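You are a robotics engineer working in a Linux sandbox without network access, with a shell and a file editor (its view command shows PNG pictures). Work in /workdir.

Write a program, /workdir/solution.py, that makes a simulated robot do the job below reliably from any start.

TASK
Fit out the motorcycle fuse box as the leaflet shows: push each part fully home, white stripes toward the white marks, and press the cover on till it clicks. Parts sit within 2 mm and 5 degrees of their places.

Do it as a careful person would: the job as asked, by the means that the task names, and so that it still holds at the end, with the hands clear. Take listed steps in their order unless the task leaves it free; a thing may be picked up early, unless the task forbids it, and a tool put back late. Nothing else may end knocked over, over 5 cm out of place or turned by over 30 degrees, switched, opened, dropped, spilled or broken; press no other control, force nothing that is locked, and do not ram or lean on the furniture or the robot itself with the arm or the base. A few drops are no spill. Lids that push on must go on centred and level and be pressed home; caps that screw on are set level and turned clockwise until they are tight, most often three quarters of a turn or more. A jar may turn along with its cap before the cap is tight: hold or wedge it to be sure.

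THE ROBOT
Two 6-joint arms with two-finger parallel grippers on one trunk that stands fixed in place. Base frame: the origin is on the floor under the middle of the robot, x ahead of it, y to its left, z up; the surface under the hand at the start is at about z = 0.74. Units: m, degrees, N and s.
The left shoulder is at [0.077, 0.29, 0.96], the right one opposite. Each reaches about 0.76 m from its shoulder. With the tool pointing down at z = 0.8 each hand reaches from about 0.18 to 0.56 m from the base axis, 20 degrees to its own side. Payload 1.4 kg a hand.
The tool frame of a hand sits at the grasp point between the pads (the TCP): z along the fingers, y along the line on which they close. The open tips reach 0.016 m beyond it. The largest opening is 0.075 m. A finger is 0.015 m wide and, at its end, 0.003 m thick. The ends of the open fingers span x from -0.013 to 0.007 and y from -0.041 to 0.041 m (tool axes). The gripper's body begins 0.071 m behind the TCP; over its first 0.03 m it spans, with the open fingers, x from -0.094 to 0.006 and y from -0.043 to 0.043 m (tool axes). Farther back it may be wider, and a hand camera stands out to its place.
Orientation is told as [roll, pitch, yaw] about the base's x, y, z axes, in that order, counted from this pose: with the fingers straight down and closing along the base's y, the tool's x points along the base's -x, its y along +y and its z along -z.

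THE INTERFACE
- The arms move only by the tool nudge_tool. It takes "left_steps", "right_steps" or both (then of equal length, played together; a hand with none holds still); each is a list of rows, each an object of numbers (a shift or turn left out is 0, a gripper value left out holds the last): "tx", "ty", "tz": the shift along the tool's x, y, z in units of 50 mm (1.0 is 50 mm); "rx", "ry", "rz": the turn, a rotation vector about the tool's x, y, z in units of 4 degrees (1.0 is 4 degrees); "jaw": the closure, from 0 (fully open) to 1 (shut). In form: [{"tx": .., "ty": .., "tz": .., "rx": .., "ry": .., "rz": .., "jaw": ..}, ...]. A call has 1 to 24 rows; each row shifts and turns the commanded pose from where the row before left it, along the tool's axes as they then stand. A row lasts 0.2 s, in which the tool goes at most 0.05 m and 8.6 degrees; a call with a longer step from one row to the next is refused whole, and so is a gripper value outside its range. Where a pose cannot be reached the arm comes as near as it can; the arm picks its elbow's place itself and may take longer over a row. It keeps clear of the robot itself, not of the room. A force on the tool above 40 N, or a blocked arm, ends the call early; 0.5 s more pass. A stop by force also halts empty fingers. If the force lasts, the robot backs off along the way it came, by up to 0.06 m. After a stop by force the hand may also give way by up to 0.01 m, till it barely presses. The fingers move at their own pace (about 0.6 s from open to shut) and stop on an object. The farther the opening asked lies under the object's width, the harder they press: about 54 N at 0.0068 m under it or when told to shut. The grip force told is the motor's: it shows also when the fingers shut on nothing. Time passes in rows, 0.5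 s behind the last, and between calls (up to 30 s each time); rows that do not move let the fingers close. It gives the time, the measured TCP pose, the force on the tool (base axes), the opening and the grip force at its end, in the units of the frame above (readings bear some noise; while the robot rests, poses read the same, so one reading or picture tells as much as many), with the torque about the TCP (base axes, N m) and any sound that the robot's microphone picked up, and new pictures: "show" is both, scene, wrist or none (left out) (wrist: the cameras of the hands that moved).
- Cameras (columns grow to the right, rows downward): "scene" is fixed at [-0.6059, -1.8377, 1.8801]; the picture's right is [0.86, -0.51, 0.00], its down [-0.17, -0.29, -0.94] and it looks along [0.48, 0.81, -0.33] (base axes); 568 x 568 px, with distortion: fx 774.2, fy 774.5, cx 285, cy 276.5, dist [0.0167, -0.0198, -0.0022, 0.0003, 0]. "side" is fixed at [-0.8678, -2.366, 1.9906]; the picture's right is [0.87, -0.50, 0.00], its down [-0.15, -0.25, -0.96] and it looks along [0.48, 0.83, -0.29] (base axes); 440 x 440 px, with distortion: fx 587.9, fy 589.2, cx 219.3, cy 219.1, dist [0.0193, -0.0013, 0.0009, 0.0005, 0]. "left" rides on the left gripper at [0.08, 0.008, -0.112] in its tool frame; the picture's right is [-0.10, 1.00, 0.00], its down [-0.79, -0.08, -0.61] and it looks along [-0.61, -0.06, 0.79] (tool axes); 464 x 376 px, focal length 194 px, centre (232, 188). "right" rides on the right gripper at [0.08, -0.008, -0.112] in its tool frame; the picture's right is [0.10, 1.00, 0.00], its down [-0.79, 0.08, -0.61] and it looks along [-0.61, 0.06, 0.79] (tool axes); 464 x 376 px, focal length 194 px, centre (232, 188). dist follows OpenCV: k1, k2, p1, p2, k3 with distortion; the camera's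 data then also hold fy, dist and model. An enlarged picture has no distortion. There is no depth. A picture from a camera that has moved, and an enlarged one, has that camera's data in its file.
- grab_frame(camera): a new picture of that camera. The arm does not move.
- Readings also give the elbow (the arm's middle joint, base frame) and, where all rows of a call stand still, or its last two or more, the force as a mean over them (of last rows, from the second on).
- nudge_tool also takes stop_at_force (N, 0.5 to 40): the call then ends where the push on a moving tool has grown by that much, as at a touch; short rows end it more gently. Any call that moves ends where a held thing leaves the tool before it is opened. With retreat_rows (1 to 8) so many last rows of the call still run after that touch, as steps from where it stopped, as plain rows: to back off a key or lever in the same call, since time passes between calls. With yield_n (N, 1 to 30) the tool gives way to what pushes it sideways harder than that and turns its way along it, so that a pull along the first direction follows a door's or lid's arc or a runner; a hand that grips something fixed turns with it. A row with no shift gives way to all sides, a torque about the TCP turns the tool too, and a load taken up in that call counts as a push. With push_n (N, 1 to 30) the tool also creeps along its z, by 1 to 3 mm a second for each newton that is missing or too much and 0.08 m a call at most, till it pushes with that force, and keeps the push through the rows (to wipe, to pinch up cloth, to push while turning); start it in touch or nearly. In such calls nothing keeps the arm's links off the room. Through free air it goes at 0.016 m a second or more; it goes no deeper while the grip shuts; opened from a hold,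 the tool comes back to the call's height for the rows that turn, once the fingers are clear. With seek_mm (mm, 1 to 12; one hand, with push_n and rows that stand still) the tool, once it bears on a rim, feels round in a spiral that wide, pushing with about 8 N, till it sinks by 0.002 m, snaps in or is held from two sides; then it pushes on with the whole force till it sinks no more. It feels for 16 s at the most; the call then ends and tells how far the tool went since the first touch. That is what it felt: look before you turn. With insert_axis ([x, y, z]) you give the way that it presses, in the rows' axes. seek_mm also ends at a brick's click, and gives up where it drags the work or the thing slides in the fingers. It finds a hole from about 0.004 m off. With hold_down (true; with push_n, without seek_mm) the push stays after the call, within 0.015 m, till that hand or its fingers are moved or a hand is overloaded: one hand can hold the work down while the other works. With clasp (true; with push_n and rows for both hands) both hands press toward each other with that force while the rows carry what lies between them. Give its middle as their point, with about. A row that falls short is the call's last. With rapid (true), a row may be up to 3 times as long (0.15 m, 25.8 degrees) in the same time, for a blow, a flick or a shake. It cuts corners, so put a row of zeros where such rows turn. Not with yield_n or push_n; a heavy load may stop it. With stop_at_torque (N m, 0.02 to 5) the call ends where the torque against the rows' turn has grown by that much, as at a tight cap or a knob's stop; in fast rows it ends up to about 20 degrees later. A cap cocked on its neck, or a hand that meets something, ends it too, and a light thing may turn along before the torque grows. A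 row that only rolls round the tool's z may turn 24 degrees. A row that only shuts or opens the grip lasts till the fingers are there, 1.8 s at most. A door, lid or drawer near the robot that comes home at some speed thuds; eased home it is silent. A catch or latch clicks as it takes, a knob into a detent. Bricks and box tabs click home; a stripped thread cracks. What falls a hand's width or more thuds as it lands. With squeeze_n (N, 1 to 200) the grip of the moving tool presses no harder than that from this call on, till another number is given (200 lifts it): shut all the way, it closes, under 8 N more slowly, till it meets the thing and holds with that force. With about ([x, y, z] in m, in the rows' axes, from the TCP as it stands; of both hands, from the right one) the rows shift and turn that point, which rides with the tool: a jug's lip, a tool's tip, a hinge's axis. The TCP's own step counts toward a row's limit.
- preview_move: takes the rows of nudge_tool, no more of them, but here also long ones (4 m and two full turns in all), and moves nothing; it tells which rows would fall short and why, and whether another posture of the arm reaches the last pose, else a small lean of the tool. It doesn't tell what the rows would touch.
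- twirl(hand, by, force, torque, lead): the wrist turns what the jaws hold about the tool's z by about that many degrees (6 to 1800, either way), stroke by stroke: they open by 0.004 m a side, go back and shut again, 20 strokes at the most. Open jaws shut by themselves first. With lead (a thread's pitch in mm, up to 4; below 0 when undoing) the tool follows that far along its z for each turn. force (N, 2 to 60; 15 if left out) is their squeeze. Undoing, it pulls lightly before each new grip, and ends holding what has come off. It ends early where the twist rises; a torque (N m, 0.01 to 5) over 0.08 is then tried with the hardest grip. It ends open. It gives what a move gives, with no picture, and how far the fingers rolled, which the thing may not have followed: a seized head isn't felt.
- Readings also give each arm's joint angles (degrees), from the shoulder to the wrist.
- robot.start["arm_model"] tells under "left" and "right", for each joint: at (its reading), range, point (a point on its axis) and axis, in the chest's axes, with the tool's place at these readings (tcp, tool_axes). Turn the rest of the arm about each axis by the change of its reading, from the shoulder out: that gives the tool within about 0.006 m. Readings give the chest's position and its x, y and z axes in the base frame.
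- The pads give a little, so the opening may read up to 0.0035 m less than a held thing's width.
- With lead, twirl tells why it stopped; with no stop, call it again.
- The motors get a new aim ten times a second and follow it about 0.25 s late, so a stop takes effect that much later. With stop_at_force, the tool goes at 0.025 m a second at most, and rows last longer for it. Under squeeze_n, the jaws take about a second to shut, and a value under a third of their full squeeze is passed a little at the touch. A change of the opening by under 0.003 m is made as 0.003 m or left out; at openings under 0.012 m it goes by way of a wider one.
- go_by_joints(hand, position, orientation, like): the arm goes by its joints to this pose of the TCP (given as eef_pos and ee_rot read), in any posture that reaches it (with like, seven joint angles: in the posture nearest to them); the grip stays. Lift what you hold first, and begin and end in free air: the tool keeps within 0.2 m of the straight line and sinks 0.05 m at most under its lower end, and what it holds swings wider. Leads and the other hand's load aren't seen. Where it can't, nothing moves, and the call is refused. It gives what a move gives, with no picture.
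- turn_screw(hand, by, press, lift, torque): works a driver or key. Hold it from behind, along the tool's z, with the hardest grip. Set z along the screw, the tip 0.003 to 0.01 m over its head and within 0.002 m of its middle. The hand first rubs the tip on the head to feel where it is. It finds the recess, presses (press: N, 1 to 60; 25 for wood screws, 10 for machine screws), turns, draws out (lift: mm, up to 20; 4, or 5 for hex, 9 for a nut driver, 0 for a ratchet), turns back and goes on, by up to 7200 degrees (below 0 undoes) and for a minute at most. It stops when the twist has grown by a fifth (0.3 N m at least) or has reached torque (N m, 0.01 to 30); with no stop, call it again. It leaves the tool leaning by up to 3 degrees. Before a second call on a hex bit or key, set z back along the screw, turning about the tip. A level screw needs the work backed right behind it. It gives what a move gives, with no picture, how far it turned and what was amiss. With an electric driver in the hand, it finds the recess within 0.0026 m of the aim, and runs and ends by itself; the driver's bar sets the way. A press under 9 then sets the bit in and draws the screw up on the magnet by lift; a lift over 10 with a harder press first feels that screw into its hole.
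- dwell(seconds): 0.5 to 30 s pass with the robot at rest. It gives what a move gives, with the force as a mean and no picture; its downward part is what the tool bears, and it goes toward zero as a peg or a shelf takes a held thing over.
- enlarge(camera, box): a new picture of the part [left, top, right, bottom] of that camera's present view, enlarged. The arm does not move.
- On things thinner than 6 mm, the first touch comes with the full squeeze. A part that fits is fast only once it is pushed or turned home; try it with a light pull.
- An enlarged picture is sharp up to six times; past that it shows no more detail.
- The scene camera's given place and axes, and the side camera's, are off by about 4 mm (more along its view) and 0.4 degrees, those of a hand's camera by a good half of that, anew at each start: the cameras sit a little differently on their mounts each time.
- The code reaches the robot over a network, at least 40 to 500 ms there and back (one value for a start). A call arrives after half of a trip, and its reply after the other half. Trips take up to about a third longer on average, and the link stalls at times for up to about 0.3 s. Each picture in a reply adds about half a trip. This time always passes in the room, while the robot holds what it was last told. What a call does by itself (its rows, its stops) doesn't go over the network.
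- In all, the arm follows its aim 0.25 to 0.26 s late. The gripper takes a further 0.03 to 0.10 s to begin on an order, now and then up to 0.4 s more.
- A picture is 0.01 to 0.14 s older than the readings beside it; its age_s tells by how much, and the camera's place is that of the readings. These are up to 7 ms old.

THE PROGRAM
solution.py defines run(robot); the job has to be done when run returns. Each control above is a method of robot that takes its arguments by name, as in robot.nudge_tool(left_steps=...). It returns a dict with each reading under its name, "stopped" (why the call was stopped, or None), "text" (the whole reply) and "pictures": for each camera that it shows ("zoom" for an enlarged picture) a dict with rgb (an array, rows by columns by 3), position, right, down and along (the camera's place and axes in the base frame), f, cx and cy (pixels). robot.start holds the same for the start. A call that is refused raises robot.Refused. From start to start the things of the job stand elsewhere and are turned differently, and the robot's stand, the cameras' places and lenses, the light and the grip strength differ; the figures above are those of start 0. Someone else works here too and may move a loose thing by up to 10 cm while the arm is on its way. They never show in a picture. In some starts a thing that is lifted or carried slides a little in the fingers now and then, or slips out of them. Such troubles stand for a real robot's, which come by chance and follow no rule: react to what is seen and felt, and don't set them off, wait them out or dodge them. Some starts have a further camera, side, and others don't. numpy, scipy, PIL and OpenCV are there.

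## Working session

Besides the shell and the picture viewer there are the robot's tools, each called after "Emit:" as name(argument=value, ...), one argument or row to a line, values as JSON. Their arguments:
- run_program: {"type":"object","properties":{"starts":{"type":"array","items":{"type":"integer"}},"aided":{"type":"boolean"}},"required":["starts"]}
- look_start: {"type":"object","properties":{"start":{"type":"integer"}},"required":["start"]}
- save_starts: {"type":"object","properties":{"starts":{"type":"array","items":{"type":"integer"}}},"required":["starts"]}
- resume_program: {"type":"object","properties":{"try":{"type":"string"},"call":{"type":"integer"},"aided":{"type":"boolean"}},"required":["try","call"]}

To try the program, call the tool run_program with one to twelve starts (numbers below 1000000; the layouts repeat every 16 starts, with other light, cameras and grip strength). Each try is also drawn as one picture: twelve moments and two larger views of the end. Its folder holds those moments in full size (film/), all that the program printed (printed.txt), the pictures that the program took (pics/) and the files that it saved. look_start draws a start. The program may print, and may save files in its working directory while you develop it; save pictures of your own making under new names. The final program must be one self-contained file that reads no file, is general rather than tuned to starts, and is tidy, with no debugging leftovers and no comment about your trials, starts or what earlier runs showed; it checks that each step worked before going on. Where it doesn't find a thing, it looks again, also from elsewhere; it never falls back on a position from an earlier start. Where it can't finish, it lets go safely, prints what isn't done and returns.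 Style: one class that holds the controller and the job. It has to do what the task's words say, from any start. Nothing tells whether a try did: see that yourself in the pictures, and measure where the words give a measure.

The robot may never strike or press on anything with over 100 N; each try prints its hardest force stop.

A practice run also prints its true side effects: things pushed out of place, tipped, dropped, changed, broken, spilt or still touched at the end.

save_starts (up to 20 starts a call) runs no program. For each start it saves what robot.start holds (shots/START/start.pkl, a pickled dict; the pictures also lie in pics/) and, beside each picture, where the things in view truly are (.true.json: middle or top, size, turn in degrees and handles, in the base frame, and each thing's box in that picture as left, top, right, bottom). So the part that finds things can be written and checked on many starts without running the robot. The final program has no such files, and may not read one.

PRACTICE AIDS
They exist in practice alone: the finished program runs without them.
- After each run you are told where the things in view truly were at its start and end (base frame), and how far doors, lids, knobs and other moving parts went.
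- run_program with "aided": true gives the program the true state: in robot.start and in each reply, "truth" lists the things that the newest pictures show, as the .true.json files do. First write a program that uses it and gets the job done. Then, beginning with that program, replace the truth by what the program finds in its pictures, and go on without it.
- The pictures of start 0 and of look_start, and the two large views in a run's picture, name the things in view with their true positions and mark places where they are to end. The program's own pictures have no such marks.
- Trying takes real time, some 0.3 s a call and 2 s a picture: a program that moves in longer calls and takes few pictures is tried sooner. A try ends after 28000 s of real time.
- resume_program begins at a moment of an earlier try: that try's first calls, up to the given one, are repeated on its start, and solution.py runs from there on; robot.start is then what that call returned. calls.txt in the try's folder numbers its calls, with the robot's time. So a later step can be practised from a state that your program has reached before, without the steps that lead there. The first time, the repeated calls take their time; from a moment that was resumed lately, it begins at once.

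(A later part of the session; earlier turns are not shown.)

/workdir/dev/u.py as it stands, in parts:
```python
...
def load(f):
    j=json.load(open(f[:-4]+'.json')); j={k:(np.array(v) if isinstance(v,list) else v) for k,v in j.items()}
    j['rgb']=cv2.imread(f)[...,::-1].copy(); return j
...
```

```bash
cd /workdir; cat src/k_steps.py dev/dbg.py dev/e12.py dev/mock.py
```

```text
    # ------------------------------------------------------------ handling parts

    def close_on(self, hand, part, hold, place):
        """Shuts the fingers on a part at this pose, which squares it up between them."""
        self.grip(hand, 0, squeeze_n=SQUEEZE.get(part.kind, 200))
        if not hold.width - 4.5 * MM < self.opening(hand) < hold.width + 2.5 * MM:
            self.grip(hand, hold.width + 0.012)
            raise Trouble("the fingers missed the part")
        miss = twist_to(hold.pose, inverse(place) @ self.tool(hand))
        closing = hold.pose[:3, 1]
        miss = np.r_[miss[:3] - closing * (miss[:3] @ closing), closing * (miss[3:] @ closing)]
        hand.load, hand.grasp, hand.width = part, inverse(nudged(hold.pose, miss)), hold.width

    def let_go(self, hand, opening):
        if hand.load:
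            hand.load.pose, hand.load = self.place_of(hand.load), None
        self.grip(hand, opening)

    def pick_up(self, part, pick):
        hand, hold = pick.hand, pick.hold
        self.park(self.other(hand))
        self.travel(hand, shifted(part.pose @ hold.pose, RISE * EZ), pick.opening)
        part.pose = self.track(hand, part, part.pose, belief((3, 3, 1.5), (1.5, 1.5, 6)), 6 * MM)
        self.line(hand, shifted(part.pose @ hold.pose, 0.015 * EZ))
        part.pose = self.track(hand, part, part.pose, belief(1.2, (1, 1, 3)), 3 * MM)
        goal = part.pose @ hold.pose
        tips = apply(goal, self.gripper(hand).solids[0].points)[:, 2].min()
        if tips < apply(part.pose, part.shape.corners)[:, 2].min() + 1.5 * MM:
            self.settle(hand, shifted(goal, 7 * MM * EZ), (0.8, 0.8, 3))
            self.line(hand, shifted(goal, -3 * MM * EZ), 0.002, stop_at_force=5)
        else:
            self.line(hand, goal, stop_at_force=10)
            self.settle(hand, goal, 1.2, 2)
        self.close_on(hand, part, hold, part.pose)
        self.line(hand, shifted(self.tool(hand), RISE * EZ))

    def hand_over(self, giver, way):
        part, taker, take = giver.load, self.other(giver), way.take
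        self.park(taker)
        self.travel(giver, way.meeting @ inverse(giver.grasp))
        self.check_grasp(giver)
        place = self.place_of(part)
        self.travel(taker, drawn_back(place @ take.pose, RISE), take.width + 0.010)
        place = self.track(taker, part, place, belief(2, 2), 6 * MM)
        self.line(taker, drawn_back(place @ take.pose, 0.018))
        place = self.track(taker, part, place, belief(1.2, 1.5), 3 * MM)
        self.line(taker, place @ take.pose, stop_at_force=10)
        self.settle(taker, place @ take.pose, 0.9)
        self.close_on(taker, part, take, place)
        giver.load = None
        self.grip(giver, giver.width + 8 * MM)
        self.line(giver, drawn_back(self.tool(giver), RISE))

    def lay_down(self, hand, place, opening):
        goal = place @ inverse(hand.grasp)
        self.travel(hand, shifted(goal, RISE * EZ))
        self.line(hand, shifted(goal, 8 * MM * EZ), stop_at_force=10)
        self.line(hand, shifted(goal, -2 * MM * EZ), 0.002, stop_at_force=6)
        self.let_go(hand, opening)
        self.line(hand, shifted(self.tool(hand), RISE * EZ))

    def snapped(self):
        return any("snap" in sound or "click" in sound for sound in self.heard)

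    def push(self, hand, most):
        """Pushes down harder and harder till something snaps home, then eases off."""
        for force in range(14, most + 1, 4):
            if self.snapped() or self.bear(hand, force):
                break
        for _ in range(3):
            if self.force(hand)[2] > 6:
                self.bear(hand, 2)

    def aim_over(self, hand, above, cameras):
        """Brings a held part to this pose over the box, by eye."""
        self.line(hand, above @ inverse(hand.grasp))
        for _ in range(5):
            self.settle(hand, above @ inverse(hand.grasp), (0.5, 0.5, 1.5), 5)
            place = self.place_over_box(hand.load, cameras)
            hand.grasp = inverse(self.tool(hand)) @ place
            miss = twist_to(place, above)
            if np.abs(miss[:2]).max() < 0.7 * MM and np.abs(miss[3:]).max() < 1.8 * DEG:
                break

    def insert(self, hand, way):
        part, watcher = hand.load, self.other(hand)
        self.park(watcher)
        self.travel(hand, shifted(way.seat, (part.length + 0.02) * EZ) @ inverse(hand.grasp))
        cameras = [hand] + [watcher] * self.watch(watcher, part, way.seat)
        self.heard.clear()
        for _ in range(4):
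            self.aim_over(hand, shifted(way.seat, (part.length + 2.5 * MM) * EZ), cameras)
            self.line(hand, shifted(self.tool(hand), -(part.length + 2.5 * MM) * EZ), 0.002, stop_at_force=9)
            miss = twist_to(way.seat, self.place_over_box(part, cameras, 6 * MM))
            if self.snapped() or miss[2] < part.length - 2 * MM or np.abs(miss[:2]).max() < 0.9 * MM:
                break
        else:
            self.line(hand, shifted(self.tool(hand), RISE * EZ))
            raise Trouble("the blades did not enter")
        self.push(hand, 30)
        self.let_go(hand, way.opening)
        self.line(hand, shifted(self.tool(hand), RISE * EZ))
        part.pose = way.seat
        part.pose = self.place_over_box(part, cameras, 6 * MM)
        part.home = self.snapped()


# ================= development only
import pickle, time
np.set_printoptions(suppress=True,linewidth=220,formatter={'float':lambda x:'%g'%(round(x,2)+0)})
def tw(a,b):
    t=twist_to(a,b); return np.r_[t[:3]*1000,t[3:]/DEG].round(1)
_n=[0]
def snap(view,items,tag):
    im=cv2.resize(view.rgb.clip(0,255).astype(np.uint8),None,fx=2,fy=2,interpolation=cv2.INTER_CUBIC); bl=view.blockers
    for (body,place),col in zip(items,[(255,0,0),(0,255,0),(0,255,255),(255,0,255)]*5):
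        view.blockers=[b for b in bl if b[0] is not body]; l=outline(body,place,view,2.5)
        if l is not None:
            for u,v in np.round((l.pixels+0.5)*2-0.5).astype(int): im[v:v+2,u:u+2]=col
    view.blockers=bl; _n[0]+=1; cv2.imwrite('d%03d_%s.jpg'%(_n[0],tag.replace(' ','_')),im[...,::-1])
TN={'ignition module':'ignition module','diode':'brown diode','flasher':'flasher can','cover':'clear fuse cover'}
def truth_pose(part,t,roll=-115):
    az=(t['yaw']+{'fuse':180,'relay':180,'flasher':90}.get(part.kind,270))*DEG
    if part.kind=='cover' or t['tilt']<10: R=turn(EZ*(t['yaw']+90)*DEG)
    else:
        a={'fuse':90,'relay':-90,'flasher':roll}.get(part.kind,0)*DEG; u=np.array([np.cos(a),np.sin(a),0])
        z=np.array([np.cos(az),np.sin(az),0]); R=np.array([EZ,np.cross(z,EZ),z]).T@np.array([u,np.cross(EZ,u),EZ])
    return pose(R,np.array(t['centre'])-R@part.shape.middle)

LOG=open('trace.txt','w')
def log(*a): print(*a,file=LOG,flush=True)
def seed(c):
    LAY=pickle.load(open('/workdir/dev/out/layouts.pkl','rb')); T=c.robot.start['truth']
    k=max(range(16),key=lambda k:sum(any(np.linalg.norm(np.array(t['centre'])-u['centre'])<0.003 for u in LAY[k]) for t in T)); L=list(LAY[k])
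    if k==0: L.append(dict(name='purple blade fuse',centre=[0.664,-0.16,0.742],yaw=-157.,tilt=88))
    H=[t for t in L if 'holder' in t['name']]; t=[t for t in H if 'fuse' in t['name']]
    b=np.array(t[0]['centre'])+[0.017,-0.28,0] if t else np.array(H[0]['centre'])+[0.007,0.28,0]
    W=c.box.pose@inverse(pose(None,[b[0],b[1],TABLE])); c.W=W
    for t in H: c.furniture.append((shape([block(around(0,t['size'][0]*1000),around(0,t['size'][1]*1000),(-8,8))]),W@pose(turn(EZ*t['yaw']*DEG),t['centre'])))
    c.furniture.append((shape([piece([(x,y,z) for y in (-110,230) for x,z in ((168,0),(230,210),(330,0))])],[(-.96,0,.28)]),c.box.pose))
    for p in c.parts:
        n=TN.get(p.name,'black relay' if p.kind=='relay' else p.paint+' blade fuse'); t=[t for t in L if t['name']==n]
        if t: L.remove(t[0]); p.pose=W@truth_pose(p,t[0])
def desc(h): return 'c%s z%s a%d p%s'%(np.round(h.pose[:3,1],1)+0,np.round(h.pose[:3,2],1)+0,h.area,(h.pose[:3,3]*1000).round().astype(int))
class Proxy:
    def __init__(s,robot): s.r=robot; s.start=robot.start; s.Refused=robot.Refused; s.n=0
    def __getattr__(s,k):
        f=getattr(s.r,k)
        def g(**a):
            s.n+=1; return f(**a)
        return g
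def checkpoint(c,tag=''):
    st={k:v for k,v in c.__dict__.items() if k!='robot' and not callable(v)}
    st['reading']={k:v for k,v in c.reading.items() if k!='pictures'}; st['_start']=c.robot.start
    caches=[(p,p.seat_holds) for p in c.parts]
    for p,_ in caches: p.seat_holds={}
    pickle.dump(st,open('state_%04d.pkl'%c.robot.n,'wb')); log('## call',c.robot.n,tag)
    for p,v in caches: p.seat_holds=v
def restore(robot,path):
    st=pickle.load(open(path,'rb')); c=FuseBoxFitter.__new__(FuseBoxFitter); c.robot=Proxy(robot); c.robot.start=st.pop('_start'); c.__dict__.update(st)
    c.robot.n=int(path[-8:-4]); return c
def wrap(c,name):
    def deco(f):
        old=getattr(c,name); setattr(c,name,lambda *a,**k: f(old,*a,**k))
    return deco
def trace(c):
    @wrap(c,'refit')
    def _(old,part,place,view,*a,**k):
        f=old(part,place,view,*a,**k); snap(view,[(part.shape,f.pose)],part.name[:6]); who=sys._getframe(2).f_code.co_name
        log('  d%03d'%_n[0],who[:7],'s%.2f n%d'%(f.support,f.count),tw(place,f.pose)); return f
    @wrap(c,'call')
    def _(old,control,**a):
        r=old(control,**a); x={k:v for k,v in a.items() if 'steps' not in k}
        known=('eef_pos','ee_rot','contact_force','mean force','_torque:','grip_width','finger_force','joint angles','_elbow','chest','clock','stopped','stops so far','joints allow','head pan')
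        extra=[l[:150] for l in r['text'].split('\n') if l and not any(k in l[:32] for k in known)]
        if r['stopped'] or extra or 'push_n' in x:
            h=([h for h in c.hands if h.name+'_steps' in a] or c.hands)[0]; st=(r['stopped'] or '')[11:]
            log('  call',c.robot.n,*['%s=%s'%(k[:7],v) for k,v in x.items()],'touch' if 'as much as was asked' in st else st[:160],extra or '',c.force(h).round(0),round(c.opening(h)*1000,1))
        return r
    @wrap(c,'bear')
    def _(old,hand,force):
        r=old(hand,force); log('  bear',force,c.force(hand).round(0),hand.load and tw(c.box.pose@hand.load.seat,c.place_of(hand.load))[:5]); return r
    @wrap(c,'place_over_box')
    def _(old,part,*a):
        r=old(part,*a); log('  over',min((tw(c.box.pose@s,r) for s in seats_of(part)),key=lambda t:abs(t[5]))); return r
    @wrap(c,'settle')
    def _(old,hand,goal,*a,**k):
        out=[tw(goal,c.tool(hand))]; cm=c.command
        def command(*a,**k):
            r=cm(*a,**k); out.append(tw(goal,c.tool(hand))); return r
        c.command=command
        try: return old(hand,goal,*a,**k)
        finally: del c.command; log('  settle',*['%s%s'%(t[:3],'R'*int(np.linalg.norm(t[3:])>1.3)) for t in out])
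    @wrap(c,'close_on')
    def _(old,hand,part,hold,place):
        t=tw(hold.pose,inverse(place)@c.tool(hand)); F=c.force(hand).round(0)
        try: old(hand,part,hold,place)
        finally: snap(c.close_up(hand,part,place),[(part.shape,place),(c.gripper(hand),c.tool(hand))],'shut'); log('  d%03d shut at'%_n[0],t,F,round(c.opening(hand)*1000,1))
import sys
def run(robot):
    c=FuseBoxFitter(Proxy(robot)); trace(c)
    for h in c.hands: c.park(h); c.find_fingers(h)
    c.find_box(c.hands[0])
    for h in c.hands: c.calibrate(h); c.park(h)
    seed(c)
    for p in c.parts[:-1]:
        try:
            if p.pose is None: continue
            checkpoint(c,p.name); F=c.table_holds(p); b=c.best_pick(p,p.pose,F)
            if not b or b.cost>4:
                f=c.first_picks(p,F); m=f and c.best_move(p,f,F)
                if m and (not b or m.cost<b.cost+1):
                    log('== MOVE',p.name,m.pick.hand.name,desc(m.pick.hold)); c.pick_up(p,m.pick); c.check_grasp(m.pick.hand); c.lay_down(m.pick.hand,m.place,m.opening)
                    b=c.best_pick(p,p.pose,F)
            if not b: log('== skip',p.name); continue
            log('==',p.name,b.hand.name,desc(b.hold),round(b.cost,1)); c.pick_up(p,b); h=b.hand
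            for k in range(3):
                c.check_grasp(h); hold=hold_at(p,inverse(h.grasp),h.width); way=c.onward(h,p,hold); log('held',desc(hold),round(way.cost,1))
                if not np.isfinite(way.cost): raise Trouble('no way')
                if way.take is None: c.insert(h,way); log('HOME' if p.home else 'NOT HOME',tw(way.seat,p.pose)); print(p.name,p.home); break
                log('take',desc(way.take)); c.hand_over(h,way); h=c.other(h)
        except Trouble as e:
            log('TROUBLE',e); print(p.name,e)
            for h in c.hands:
                if h.load: c.travel(h,pose(FINGERS_DOWN,(0.3,0.35*h.side,0.80))); c.let_go(h,0.075); p.pose=None
            for h in c.hands: c.line(h,shifted(c.tool(h),0.03*EZ))
            for h in c.hands: c.park(h)
from u import *
import time
exec(''.join(open(f).read() for f in sorted(glob.glob('/workdir/src/*.py'))))
class Fake:
    start=pickle.load(open('/workdir/shots/0/start.pkl','rb'))
LAY=pickle.load(open('/workdir/dev/out/layouts.pkl','rb'))
if len(LAY[0])<15: LAY[0].append(dict(name='purple blade fuse',centre=[0.664,-0.16,0.742],yaw=30.,tilt=88))
def truth_pose(part,t,roll=-115):
    az=(t['yaw']+{'fuse':180,'relay':180,'flasher':90}.get(part.kind,270))*DEG
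    if part.kind=='cover': R=turn(EZ*(t['yaw']+90)*DEG)
    elif t['tilt']<10: R=turn(EZ*(t['yaw']+90)*DEG)
    else:
        a={'fuse':90,'relay':-90,'flasher':roll}.get(part.kind,0)*DEG; u=np.array([np.cos(a),np.sin(a),0])
        z=np.array([np.cos(az),np.sin(az),0]); R=np.array([EZ,np.cross(z,EZ),z]).T@np.array([u,np.cross(EZ,u),EZ])
    return pose(R,np.array(t['centre'])-R@part.shape.middle)
TN={'ignition module':'ignition module','diode':'brown diode','flasher':'flasher can','cover':'clear fuse cover'}
def world(s):
    c=FuseBoxFitter(Fake); L=list(LAY[s]); H=[t for t in L if 'holder' in t['name']]; t=[t for t in H if 'fuse' in t['name']]
    b=np.array(t[0]['centre'])+[0.017,-0.28,0] if t else np.array(H[0]['centre'])+[0.007,0.28,0]
    c.box.pose=pose(None,[b[0],b[1],TABLE])
    for t in H: c.furniture.append((shape([block(around(0,t['size'][0]*1000),around(0,t['size'][1]*1000),(-8,8))]),pose(turn(EZ*t['yaw']*DEG),t['centre'])))
    c.furniture.append((shape([piece([(x,y,z) for y in (-110,230) for x,z in ((168,0),(230,210),(330,0))])],[(-.96,0,.28)]),c.box.pose))
    for p in c.parts:
        n=TN.get(p.name,'black relay' if p.kind=='relay' else p.paint+' blade fuse'); t=[t for t in L if t['name']==n]
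        if t: L.remove(t[0]); p.pose=truth_pose(p,t[0])
    return c
```

View /workdir/start0/pics/000_right.png

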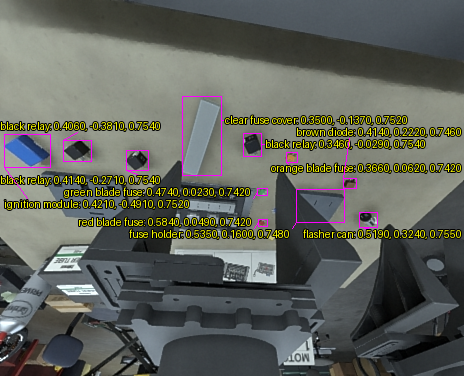

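```bash
cd /workdir; cat dev/u.py dev/mo.py dev/t8.py; ls runs | tail -30; python3 - <<'E'
import pickle
L=pickle.load(open('dev/out/layouts.pkl','rb'))
for t in L[6]: print({k:v for k,v in t.items() if k in('name','centre','size','yaw','tilt')})
E
```

```text
import json,cv2,numpy as np,pickle,glob,sys
sys.path.insert(0,'/workdir/dev')
from kin import *
np.set_printoptions(precision=4,suppress=True,linewidth=200)
def load(f):
    j=json.load(open(f[:-4]+'.json')); j={k:(np.array(v) if isinstance(v,list) else v) for k,v in j.items()}
    j['rgb']=cv2.imread(f)[...,::-1].copy(); return j
def camT(p): return T(Rot.from_matrix(np.array([p['right'],p['down'],p['along']]).T).as_matrix(),p['position'])
def proj(p,P,C=None):
    C=camT(p) if C is None else C
    Q=(P-C[:3,3])@C[:3,:3]; return np.stack([p['cx']+p['f']*Q[...,0]/Q[...,2],p['cy']+p['f']*Q[...,1]/Q[...,2]],-1)
def topview(p,z,x0,x1,y0,y1,res,C=None,grid=0.01):
    xs=np.arange(x1,x0,-res);ys=np.arange(y1,y0,-res)
    P=np.stack(np.broadcast_arrays(xs[:,None],ys[None,:],z),-1); uv=proj(p,P,C).astype(np.float32)
    im=cv2.remap(p['rgb'],uv[...,0]-0.5,uv[...,1]-0.5,cv2.INTER_CUBIC)
    if grid:
      for x in np.arange(np.ceil(x0/grid)*grid,x1,grid):
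        v=int(round((x1-x)/res)); im[v:v+1,::6]=(255,0,0); cv2.putText(im,'%d'%round(x*1000),(0,v),0,0.4,(255,255,0))
      for y in np.arange(np.ceil(y0/grid)*grid,y1,grid):
        u=int(round((y1-y)/res)); im[::6,u:u+1]=(255,0,0); cv2.putText(im,'%d'%round(y*1000),(u,10),0,0.4,(255,255,0))
    return im
def show(im,n='a'): cv2.imwrite(f'/workdir/dev/out/{n}.png',im[...,::-1])
import sys,cv2,numpy as np,glob
# usage: mo.py ncols cellwidth files...
n=int(sys.argv[1]);w=int(sys.argv[2]);fs=sys.argv[3:]
ims=[cv2.imread(f) for f in fs]
h=int(max(i.shape[0]*w/i.shape[1] for i in ims))
rows=(len(ims)+n-1)//n
M=np.zeros((rows*h,n*w,3),np.uint8)
for k,(f,i) in enumerate(zip(fs,ims)):
    hh=int(i.shape[0]*w/i.shape[1]); j=cv2.resize(i,(w,hh),interpolation=cv2.INTER_AREA if w<i.shape[1] else cv2.INTER_CUBIC)
    cv2.putText(j,f.split('/')[-1][:-4],(3,13),0,0.45,(0,255,255),1)
    M[k//n*h:k//n*h+hh,k%n*w:k%n*w+w]=j
cv2.imwrite('/workdir/dev/out/a.png',M)
from u import *
import time
for f in ('src/a_math.py','src/c_shape.py','src/e_edge.py','dev/boxm.py','dev/ba.py','dev/partm.py'): exec(open(f).read())
G=pickle.load(open('dev/out/parts.pkl','rb')); OUT={}
for kind in PM:
    fn,P=PM[kind]; obs=[]; t0=time.time()
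    for p in G[kind][:30]:
        t=p['truth']; paint=t['name'].split()[0] if kind=='fuse' else fn.__defaults__[0]; Bm=fn(P,paint); v=mkview(p); mid=(Bm.points.min(0)+Bm.points.max(0))/2; c=[]
        for R in rests(kind,Bm):
            for a in np.arange(24 if kind!='can' else 12)*(15 if kind!='can' else 30)*DEG:
                Rr=turn(EZ*a)@R; M=pose(Rr,np.array(t['centre'])-Rr@mid); c.append(slide_search(Bm,M,v,110,4))
        c.sort(key=lambda a:-a[0]); rs=[fit_edges(Bm,M,[v],belief(8,(3,3,10) if kind!='can' else 15),reaches=(12,8,6,4,3,2,2),spacing=4) for s,M in c[:10]]
        r=max(rs,key=evidence); obs.append(dict(views=[v],pose=r.pose,support=r.support,paint=paint,set=p['set'],tilt=t['tilt']))
    print(kind,'%.1f'%(time.time()-t0),np.round([o['support'] for o in obs],2)); OUT[kind]=obs
pickle.dump({k:[dict(pose=o['pose'],support=o['support'],paint=o['paint']) for o in v] for k,v in OUT.items()},open('dev/out/partfits.pkl','wb'))
ims=[]
for kind in PM:
    fn,P=PM[kind]; ims+=[draw(o['views'][0],fn(P,o['paint']),o['pose'])[20:-20,60:-60] for o in OUT[kind][1::3][:5]]
show(tile(ims,5))
008_start21
008_start22
008_start23
008_start24
008_start25
008_start26
008_start28
008_start29
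009_start1
009_start14
009_start6
009_start7
010_start1
011_start0
011_start6
012_start0
012_start6
013_start6
014_start6
015_start0
016_start6
017_start6
018_start1
018_start6
019_start0
019_start6
020_start1
021_start1
022_start1
023_start1
{'name': 'red blade fuse', 'centre': [0.368, 0.273, 0.742], 'size': [0.005, 0.019, 0.019], 'yaw': 74.0, 'tilt': 88}
{'name': 'green blade fuse', 'centre': [0.418, 0.151, 0.742], 'size': [0.005, 0.019, 0.019], 'yaw': -67.0, 'tilt': 88}
{'name': 'blue blade fuse', 'centre': [0.417, 0.037, 0.742], 'size': [0.005, 0.019, 0.019], 'yaw': 89.0, 'tilt': 88}
{'name': 'yellow blade fuse', 'centre': [0.487, 0.313, 0.742], 'size': [0.005, 0.019, 0.019], 'yaw': 163.0, 'tilt': 88}
{'name': 'purple blade fuse', 'centre': [0.641, 0.1, 0.742], 'size': [0.005, 0.019, 0.019], 'yaw': 51.0, 'tilt': 88}
{'name': 'black relay', 'centre': [0.372, -0.279, 0.754], 'size': [0.028, 0.028, 0.036], 'yaw': -150.0, 'tilt': 90}
{'name': 'black relay', 'centre': [0.727, -0.275, 0.754], 'size': [0.028, 0.028, 0.036], 'yaw': -38.0, 'tilt': 90}
{'name': 'black relay', 'centre': [0.493, -0.234, 0.754], 'size': [0.028, 0.028, 0.036], 'yaw': -65.0, 'tilt': 90}
{'name': 'flasher can', 'centre': [0.695, 0.07, 0.755], 'size': [0.03, 0.03, 0.044], 'yaw': 86.0, 'tilt': 90}
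{'name': 'ignition module', 'centre': [0.541, -0.215, 0.754], 'size': [0.054, 0.024, 0.052], 'yaw': 112.0, 'tilt': 89}
{'name': 'brown diode', 'centre': [0.527, 0.098, 0.746], 'size': [0.02, 0.013, 0.025], 'yaw': -169.0, 'tilt': 90}
{'name': 'clear fuse cover', 'centre': [0.322, -0.076, 0.752], 'size': [0.159, 0.035, 0.024], 'yaw': 43.0, 'tilt': 0}
{'name': 'relay holder', 'centre': [0.545, -0.35, 0.748], 'size': [0.17, 0.14, 0.016], 'yaw': -90.0, 'tilt': 0}
{'name': 'fuse holder', 'centre': [0.535, 0.21, 0.748], 'size': [0.13, 0.16, 0.016], 'yaw': -90.0, 'tilt': 0}
{'name': 'orange blade fuse', 'centre': [0.656, 0.168, 0.742], 'size': [0.005, 0.019, 0.019], 'yaw': 66.0, 'tilt': 88}
```

```bash
cd /workdir; cat runs/*/trace.txt 2>/dev/null | grep '  call' | sed -E 's/^  call [0-9]+ //; s/-?[0-9]+(\.[0-9]+)?/N/g' | cut -c1-260 | sort | uniq -c | sort -rn | head -30; cat dev/e15.py; ls runs/019_start6 | head -30; head -c 600 runs/019_start6/calls.txt
```

```text
     38   call  ['stops so far: N'] [N N  N] N
     37   call  ['stops so far: N'] [N  N  N] N
     35 stop_at=N touch  [N N N] N
     35   call  ['stops so far: N'] [ N N N] N
     35   call  ['stops so far: N'] [ N  N N] N
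     28   call  ['stops so far: N'] [ N N  N] N
     23   call  ['stops so far: N'] [N  N N] N
     20   call  ['stops so far: N'] [N N N] N
      8   call  ['stops so far: N'] [ N  N  N] N
      7  ['left hand out of reach, approached as far as the arm can: row N (row N: joint N at its end (N is at the shoulder); short by N m and N degrees)'] [N N N] N
      7  ['heard: snap'] [N N N] N
      7   call  ['stops so far: N'] [ N N N ] N
      6   call {'push_n': N, 'insert_axis': [N, N, N]} None [] [ N N  N] N
      6   call stop_at=N row N (right): F changed by as m ['stops so far: N'] [N N  N] N
      5   call {'stop_at_force': N} stopped in row N (right hand): the force on the tool changed by as much as was asked; the commanded pose now lies on the row's line, as far along as the tool got ["stopped in row N (right hand): the force on the tool changed by as m
      5   call  ['stops so far: N'] [N  N  N ] N
      4 row N (right hand): the force on the tool passed its limit at N N (the readings are from after the stop); the commanded pose is now the measured one  [N N N] N
      4  ['right hand out of reach, approached as far as the arm can: row N (row N: the arm would meet the other arm; short by N m and N degrees)'] [N N N] N
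      4   call  ['stops so far: N'] [N N N ] N
      4   call  ['stops so far: N'] [ N  N N ] N
      4   call  ['stops so far: N'] [ N   N N] N
      3   call {'stop_at_force': N} row N (left hand): the force on the tool changed by as much as w [] [N  N  N] N
      3   call stop_at=N  ['stops so far: N'] [N  N  N] N
      3   call  ['stops so far: N'] [ N N   N] N
      2 stop_at=N  ['left hand out of reach, approached as far as the arm can: row N (row N: joint N at its end (N is at the shoulder); short by N m and N degrees)'] [N N N] N
      2   call {'push_n': N, 'insert_axis': [N, N, N]} None [] [N N N] N
      2   call {'push_n': N, 'insert_axis': [N, N, N]} None [] [N N  N] N
      2   call stop_at=N row N (left): F changed by as mu ['stops so far: N'] [N  N.   N] N
      2   call stop_at=N row N (left): F changed by as mu ['stops so far: N'] [N  N N] N
      2   call stop_at=N row N (left): F changed by as mu ['stops so far: N'] [N  N  N] N
def run(robot):
    c=FuseBoxFitter(robot); L,R=c.hands; rng=np.random.default_rng(1); D=[]
    for k in c.hands: c.park(k)
    for n in range(7):
        while 1:
            M=pose(TURNS[rng.integers(1500)],(0.42,0,0.9))
            if c.spare(L,M)>0.15 and M[2,2]<0.1: break
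        c.travel(L,M,0.02); ql=c.aimed_joints(L); q0=c.aimed_joints(R)
        for k in range(36):
            while 1:
                N=pose(TURNS[rng.integers(1500)],M[:3,3]+rng.normal(0,0.01 if k%2 else 0.07,3))
                if c.spare(R,N)>0.1: break
            q=c.links_for(R,N); Q=[q0+(q-q0)*s for s in np.r_[np.linspace(0,0.6,9),np.linspace(0.625,1,16)]]; P=[arm_pose(-1,a) for a in Q]
            try: t=robot.preview_move(right_steps=[rows_between(a,b) for a,b in zip(P,P[1:])])['text']
            except robot.Refused as e: t='REFUSED '+str(e)
            D.append((ql,np.array(Q[1:]),t))
    pickle.dump(D,open('log.pkl','wb'))
    for d in D[:4]: print(d[2][:420])
calls.txt
d001_igniti.jpg
d002_igniti.jpg
d003_shut.jpg
d004_igniti.jpg
d005_igniti.jpg
d006_igniti.jpg
d007_igniti.jpg
d008_shut.jpg
d009_igniti.jpg
d010_igniti.jpg
d011_igniti.jpg
d012_igniti.jpg
d013_igniti.jpg
d014_igniti.jpg
d015_igniti.jpg
d016_igniti.jpg
d017_igniti.jpg
d018_igniti.jpg
d019_igniti.jpg
d020_igniti.jpg
d021_igniti.jpg
d022_igniti.jpg
d023_igniti.jpg
d024_diode.jpg
d025_start_.jpg
d026_start_.jpg
d027_shut.jpg
d028_start_.jpg
d029_start_.jpg
1 3.4 s nudge_tool
2 3.7 s enlarge
3 7.5 s nudge_tool
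4 7.8 s enlarge
5 12.0 s nudge_tool
6 12.3 s enlarge
7 15.8 s nudge_tool
8 16.1 s enlarge
9 21.6 s nudge_tool
10 21.9 s enlarge
11 25.6 s nudge_tool
12 25.9 s enlarge
13 32.0 s nudge_tool
14 34.7 s nudge_tool
15 35.0 s enlarge
16 39.8 s nudge_tool
17 40.1 s enlarge
18 45.1 s nudge_tool
19 45.4 s enlarge
20 50.0 s nudge_tool
21 53.9 s nudge_tool
22 54.2 s enlarge
23 58.7 s nudge_tool
24 59.0 s enlarge
25 65.0 s nudge_tool
26 66.8 s nudge_tool
27 67.1 s enlarge
28 71.1 s nudge_tool
29 71.4 s enlarge
30 77.5 s nudge_tool
31 78.9 s nudge_tool
3
```

```bash
cd /workdir; grep -v 'settle' runs/019_start6/trace.txt | cut -c1-170 | head -120
```

```text
## call 35 ignition module
== ignition module right c[0 -1 0] z[-1 0 0.2] a216 p[13  0 13] 3.1
  d001 track s0.87 n282 [0.1 -3 -0.8 3.6 -0.1 0.2]
  d002 track s0.90 n269 [-0.6 1.7 -0.7 -0.1 -0.3 0.1]
  d003 shut at [-1.9 0.1 -0.2 -0.3 0 0.1] [2 0 0] 53.2
  d004 check_g s0.88 n242 [-0.2 0.1 1.2 -0.1 0.5 0.1]
held c[0 -1 0] z[-1 0 0.2] a307 p[ 9  0 11] 2.9
take c[0 1 0] z[0.8 0 -0.7] a157 p[-4  0 44]
  d005 check_g s0.80 n241 [-0.8 0.1 0.3 0.3 -0.3 -0.1]
  d006 track s0.87 n274 [0.6 2 3.7 -0.5 0.4 0.1]
  d007 track s0.85 n273 [-0.5 -1.1 0.3 0 0 0]
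  d008 shut at [1.1 0.2 0.3 -0.3 0.3 0.3] [0 0 -2] 53.2
  d009 check_g s0.79 n275 [-2.1 0.6 -0.2 0.2 -0.3 -0.2]
held c[0 1 0] z[0.8 0 -0.7] a176 p[-3  2 43] 1.5
  d010 place_o s0.73 n220 [1.3 2.7 -1.7 0 -1.7 -0.1]
  d011 place_o s0.98 n109 [-0.7 0.3 -1.2 -0.1 2.5 -0.2]
  over [0.1 3 10.8 0.1 -1.1 0.4]
  d012 place_o s0.74 n220 [0.5 -0.5 -0.4 0 -1.6 0.2]
  d013 place_o s0.98 n109 [-1.2 0.1 -0.8 0 2.4 -0.2]
  over [-2.2 -0.9 10.7 0.2 -0.2 -0.1]
  d014 place_o s0.75 n217 [0.5 0.2 -1.8 -0.2 -1.6 0]
  d015 place_o s0.97 n113 [-0.8 0.2 -1.2 0.1 2.8 -0.1]
  over [-1.5 0 10 0 0 -0.1]
  d016 place_o s0.74 n223 [0.3 0.8 -2.9 0 -1.4 0.2]
  d017 place_o s0.89 n132 [-0.8 0.1 -1.1 0 2.8 -0.2]
  over [-1.4 0 10.4 -0.3 0.4 0]
  d018 place_o s0.77 n221 [0.8 0 0.3 -0.1 -1.7 0.2]
  d019 place_o s0.91 n126 [-1.2 0.1 -0.9 0 2.8 -0.2]
  over [-2.2 1 10.9 -0.1 0.3 0.1]
  call 98 stop_at=9 touch  [-4 3 -2] 53.2
  d020 place_o s0.78 n195 [0.3 -1.6 -0.5 0 -1.7 -0.1]
  d021 place_o s0.96 n115 [-1.2 0.2 -1 0.1 2.8 -0.1]
  over [0.1 0 6.8 0.3 -1.1 0.1]
  bear 14 [-4 1 18] [-1.1 1.6 0 0.5 -0.4]
  bear 18 [-5 3 17] [-1.5 2.1 -1.4 0.8 -0.2]
  call 103  ['heard: snap'] [-3 2 20] 53.2
  bear 22 [-3 2 20] [-3.5 3.4 -8.9 1 0]
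  bear 2 [3 -1 -3] [-1.2 0.9 -1.4 0.4 -0.5]
  d022 place_o s0.93 n143 [0.8 0 0 -0.1 -0.7 -0.1]
  d023 place_o s0.92 n167 [-0.1 0.2 -0.2 0 0.1 0.1]
  over [0.2 0.1 0.3 0 -0.6 -0.1]
HOME [0.2 0.1 0.3 0 -0.6 -0.1]
## call 108 diode
== diode left c[0 1 0] z[-0.9 0 -0.5] a28 p[18  0  7] 3.2
  d024 track s0.06 n131 [0.1 0.2 -0.1 0 0 -0.7]
TROUBLE the part is not where it was
## call 115 start relay
== start relay right c[-1 0 0] z[0 1 0.2] a237 p[  0 -12   3] 2.2
  d025 track s0.92 n264 [-1.6 -1.4 -1.5 -0.2 0 -0.4]
  d026 track s0.87 n267 [0.1 1 0.1 0 -0.2 0.2]
  d027 shut at [-0.3 0.7 0.4 -0.1 0 -0.1] [0 0 1] 26.9
  d028 check_g s0.82 n196 [0.4 0.6 0.5 0 -0.4 0]
held c[-1 0 0] z[0 1 0.2] a264 p[  0 -11   3] 2.1
take c[0 1 0] z[0.6 0 -0.8] a114 p[-4  0 31]
  d029 check_g s0.74 n197 [-0.7 0.1 -0.4 0 0 0.1]
  d030 track s0.87 n162 [3.4 0.1 1 -0.5 0.2 0.4]
  d031 track s0.90 n174 [-1.3 -1.2 0.7 0 -0.1 -0.2]
  d032 shut at [0.2 0.5 -0.9 -0.3 0.4 -0.3] [-1 1 1] 26.9
  d033 check_g s0.92 n224 [-0.3 -0.3 0 0.3 0.1 -0.1]
held c[0 1 0] z[0.6 0 -0.8] a133 p[-4  0 30] 0.8
  d034 place_o s0.82 n180 [-0.3 0.4 -1.4 -0.4 0 -0.1]
  d035 place_o s0.86 n123 [2.3 -1.3 1.4 0 -0.1 -0.1]
  over [1 -1.8 11.4 -0.4 -0.5 -0.5]
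  d036 place_o s0.77 n181 [-1.7 -0.1 -0.4 0 0.1 0.1]
  d037 place_o s0.91 n124 [1.4 -0.9 1.9 0.1 -0.2 -0.2]
  over [0.6 -1 14.5 -0.4 -0.6 -0.4]
  d038 place_o s0.75 n181 [-1.3 0.7 0.2 0 0.2 0.1]
  d039 place_o s0.88 n124 [1.4 -0.7 1.9 0 -0.2 -0.1]
  over [2.3 -1.6 14.2 -0.5 -0.8 -0.4]
  d040 place_o s0.78 n181 [-1 0.6 0.1 0.1 0.1 0]
  d041 place_o s0.90 n123 [1.1 -0.6 1.8 -0.1 -0.1 -0.1]
  over [1.1 -0.1 14.1 -0.3 -0.6 -0.4]
  d042 place_o s0.82 n179 [-1 0.5 -0.3 -0.1 0.1 0]
  d043 place_o s0.90 n127 [-1 1 0 0.3 0.1 0]
  over [-0.7 0.5 11.8 -0.1 -0.3 -0.4]
  call 177 stop_at=9 touch  [-3 3 -1] 26.9
  d044 place_o s0.79 n186 [-1.4 -0.8 -1.9 0.3 0.1 -0.1]
  d045 place_o s0.84 n138 [-1.2 1 0.1 0.1 0.1 0]
  over [-1.1 0.8 11.8 0.4 -0.6 -0.2]
  d046 place_o s0.81 n179 [0 -0.1 -1.4 0.1 0 0.2]
  d047 place_o s0.90 n132 [-0.3 1.1 -0.4 0 0 -0.1]
  over [-2.3 0.6 10.3 0.4 0.8 -0.3]
  d048 place_o s0.79 n178 [0.2 0.9 -1.9 0.1 0.2 0.1]
  d049 place_o s0.94 n133 [0 0.9 -0.4 0.1 0 -0.1]
  over [-1.3 1.6 10.8 0.4 0.7 -0.2]
  d050 place_o s0.80 n178 [0.3 0.3 -0.7 0 0.1 0.2]
  d051 place_o s0.91 n132 [-0.2 0.9 -0.4 -0.1 0 -0.2]
  over [0 1 12.8 0.2 0.6 -0.1]
  d052 place_o s0.80 n178 [0.5 0.5 -1.9 0 0 -0.1]
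  d053 place_o s0.91 n126 [-0.2 0.9 -0.4 0 0.1 0.2]
  over [-0.9 0.5 10 0.3 0.9 -0.1]
  d054 place_o s0.79 n179 [0.3 0.2 -1.3 0 0.1 0]
  d055 place_o s0.92 n139 [-0.1 1 -0.3 0.2 0 0.1]
  over [-1.4 0.7 11.4 0.3 0.9 -0.1]
  call 209 stop_at=9 touch  [-3 3 0] 26.9
  d056 place_o s0.79 n178 [-0.2 1.1 -1.2 0.2 0.3 0.2]
  d057 place_o s0.91 n139 [-1.3 1.4 -0.1 0.4 0 0.2]
  over [-1.1 0.5 11.5 0.3 0.7 0]
  d058 place_o s0.79 n178 [0.3 -0.2 -0.8 -0.1 -0.1 0.4]
  d059 place_o s0.90 n127 [-0.2 0.8 -0.4 0 0 -0.2]
  over [0.2 -0.7 14.1 0.1 0.1 0.2]
  d060 place_o s0.76 n178 [0.1 -0.1 -1.5 -0.1 0 0]
  d061 place_o s0.92 n128 [-0.2 1 -0.5 0.3 0 0]
  over [0.5 -1.1 13.1 0 0 0.1]
  d062 place_o s0.82 n179 [0 -0.6 -0.5 0 -0.3 -0.1]
  d063 place_o s0.92 n139 [-0.2 0.9 -0.4 0.1 0.3 -0.1]
  over [-0.6 0.1 11.7 0.2 0.1 0.1]
  call 233 stop_at=9 touch  [-3 1 1] 26.9
  d064 place_o s0.79 n157 [1.1 0.3 -1.5 -0.1 0 0]
  d065 place_o s0.88 n122 [-0.3 1 -0.5 0.1 0.1 0.1]
  over [0.2 0 6.3 0.1 -0.1 0.1]
  bear 14 [-2 1 16] [-1.4 0.1 1.9 0.2 0.3]
  bear 18 [-2 1 18] [-1.8 0.4 1 0.2 0.3]
  bear 22 [-3 1 20] [-2.3 0.5 -2.1 0.4 0.6]
  call 239  ['heard: snap'] [-4 2 24] 26.9
  bear 26 [-4 2 24] [-5.5 2.5 -7.5 0.8 1.2]
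  bear 2 [3 -1 -1] [-1.8 0.1 -1 0.3 0.4]
  d066 place_o s0.70 n139 [0.5 0.1 0 0.3 0 0.3]
  d067 place_o s0.93 n129 [0.2 0.7 -0.7 -0.3 0.3 -0.2]
  over [0.1 0.1 0.1 0.1 0.1 0.1]
```

```bash
cd /workdir; cat runs/02[23]*/printed.txt | cut -c1-500 | head -20; cat dev/e13.py dev/e14.py | head -70
```

```text
old [1.29 0.81 2 0.16 0.26 0.11] hit 0.29
lin [1.35 0.92 2.16 0.18 0.34 0.1] hit 0.21
wrist [0.93 0.51 1.33 0.15 0.26 0.15] hit 0.64
j12 [0.98 0.63 1.7 0.18 0.25 0.12] hit 0.5
dith [1.56 1.15 2.45 0.25 0.35 0.08] hit 0.14
fast [-0.49 0.25 -5.22] [0.68 0.55 2.09]
slow [-0.76 0.53 -6.45] [1.1 0.66 1.47]
sf [-0.84 0.46 -6.04] [0.82 0.61 1.48]
old [0.8 0.48 1.03 0.05 0.22 0.25] hit 0.5
lin [1.22 0.49 0.81 0.05 0.18 0.2] hit 0.32
wrist [0.7 0.59 0.97 0.13 0.43 0.16] hit 0.46
j12 [0.71 0.53 0.87 0.08 0.15 0.21] hit 0.46
dith [1.3 0.85 1.6 0.14 0.19 0.09] hit 0.21
fast [-0.81 0.09 -7.34] [0.06 0.25 0.33]
slow [-0.21 0.04 -7.88] [0.6 0.17 0.56]
sf [-0.35 -0.01 -7.95] [0.54 0.22 0.6]
right hand would fall short: row 18, 19, 20, 21, 22, 23, 24 (row 18: the arm would meet the other arm; short by 0.004 m and 1.0 degrees; another posture of the arm reaches the last pose)
right hand would fall short: row 10, 11, 12, 13, 14, 15, 16, 17, 18, 19, 20, 21, 22, 23, 24 (row 10: the arm would meet the other arm; short by 0.004 m and 1.0 degrees; no clear posture reaches the last pose from here)
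right hand would fall short: row 8, 9, 10, 11, 12, 13, 14, 15, 16, 17, 18, 19, 20, 21, 22, 23, 24 (row 8: the arm would meet the other arm; short by 0.018 m and 5.0 degrees; no clear posture reaches the last pose from here; it does with the tool turned by [2.0, -12.0, 8.0] degrees about the base axes)
every row is in reach
def run(robot):
    c=FuseBoxFitter(robot); rng=np.random.default_rng(0); D=[]
    for k in c.hands: c.park(k)
    c.find_fingers(c.hands[1]); c.find_box(c.hands[1]); h=c.hands[1]; c.calibrate(h)
    mid=apply(c.box.pose,(0,0,0.03))
    for M in (pose(turn(-40*DEG*EY)@FINGERS_DOWN,apply(c.box.pose,(-0.02,-0.02,0.11))),):
        c.travel(h,M); q0=c.aimed_joints(h)
        for name,amps,rep in (('none',[0]*4,1),('fast3',np.linspace(3,0.5,18),1),('fast2',np.linspace(2,0.5,10),1),('slow',np.linspace(1.8,0.5,10),2),('slow6',np.linspace(1.6,0.6,6),2)):
            E=[];T=[]
            for k in range(8):
                q=q0+rng.normal(0,0.6*DEG,6)
                aims=[arm_pose(h.side,q)]+[arm_pose(h.side,q+FRICTION.clip(0.12*DEG)*a*(-1)**i*np.array([1,1,-1,1,1,1])) for i,a in enumerate(amps) for _ in range(rep)]+[arm_pose(h.side,q)]
                c.command({h.name:aims},still=2); E.append((h.motors-q)/DEG)
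                t=c.tool(h,h.motors); v=c.look(h,mid,0.2); v.blockers=c.things(c.box); v.camera=t@h.eye; f=fit_edges(c.box.shape,c.box.pose,[v],belief(3,1),reaches=(8,6,4,3,2,2))
                true=c.box.pose@inverse(f.pose)@t; T.append(np.r_[tw(c.tool(h,q),t)[:3],tw(t,true)[:3],tw(c.tool(h,q),true)[:3]])
            E=np.array(E);T=np.array(T); print(name,'mean',E.mean(0),'sd',E.std(0),'\n   motor-cmd',T.std(0)[:3],'true-motor',T.std(0)[3:6],'true-cmd',T.std(0)[6:])
        for j in range(6):
            out=[]
            for s in (2,-2):
                for a in (0.5,1): c.command({h.name:[arm_pose(h.side,q0+np.eye(6)[j]*s*a*DEG*(k+1)/3) for k in range(3)]}); out.append((c.aimed_joints(h)-h.motors)[j]/DEG)
            print(j,np.array(out))
    print(c.reading['text'])
def run(robot):
    c=FuseBoxFitter(robot); h=c.hands[0]; rng=np.random.default_rng(1)
    for k in c.hands: c.park(k)
    def slopes():
        tool,points,axes=arm_chain(h.side,h.links+h.zeros); return np.cross(axes,tool[:3,3]-points).T
    def old(goal): c.settle(h,goal,(0.01,0.01,0.01),1)
    def lin(goal): c.line(h,goal)
    def sel(goal,w,wz,gain):
        J=slopes()*np.array([1,1,wz])[:,None]*w; miss=twist_to(c.tool(h),goal)[:3]*(1,1,wz)
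        return gain*w*np.linalg.solve(J.T@J+0.002*np.eye(6),J.T@miss)
    def wrist(goal): c.follow(h,[h.links+sel(goal,np.array([1,0.5,0,1,0.0,0]),0.3,0.9)])
    def j12(goal):
        ch=sel(goal,np.array([1,0,1,0,0,0.]),0.3,0.6); j=c.aimed_joints(h); c.command({h.name:[arm_pose(h.side,j+ch*s) for s in (0.5,1)]})
    def dith(goal,n=12,A=3):
        q=c.aimed_joints(h); st=c.__dict__
        if st.get('g') is not goal: q=c.links_for(h,goal); c.g=goal
        else: q=q+0.5*(c.links_for(h,goal)-h.links)
        c.command({h.name:[arm_pose(h.side,q)]+[arm_pose(h.side,q+FRICTION*[0,1,0,1,1,1]*a*(-1)**i) for i,a in enumerate(np.linspace(A,0.5,n))]+[arm_pose(h.side,q)]},still=2)
    for M in (pose(turn(-37*DEG*EY)@FINGERS_DOWN,(0.56,0.05,0.88)),pose(FINGERS_DOWN,(0.40,0.2,0.82))):
        c.travel(h,M)
        for f in (old,lin,wrist,j12,dith):
            E=[]
            for k in range(4):
                goal=shifted(M,rng.normal(0,2*MM,3)); c.line(h,shifted(goal,8*MM*EZ)); c.line(h,goal)
                for i in range(7): f(goal); E.append(tw(goal,c.tool(h)))
            E=np.array(E); print(f.__name__,np.sqrt((E**2).mean(0)),'hit',((np.abs(E[:,:2])<0.7).all(1)&(np.abs(E[:,2])<2)).mean().round(2))
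        for name,step,kw in (('fast',0.01,{}),('slow',0.001,{}),('sf',0.002,dict(stop_at_force=25))):
            E=[]
            for k in range(8):
                c.line(h,shifted(M,8*MM*EZ)); c.line(h,M); t=c.tool(h); c.line(h,shifted(t,-4*MM*EZ),step,**kw); E.append(tw(t,c.tool(h))[:3])
            print(name,np.mean(E,0),np.std(E,0))
```

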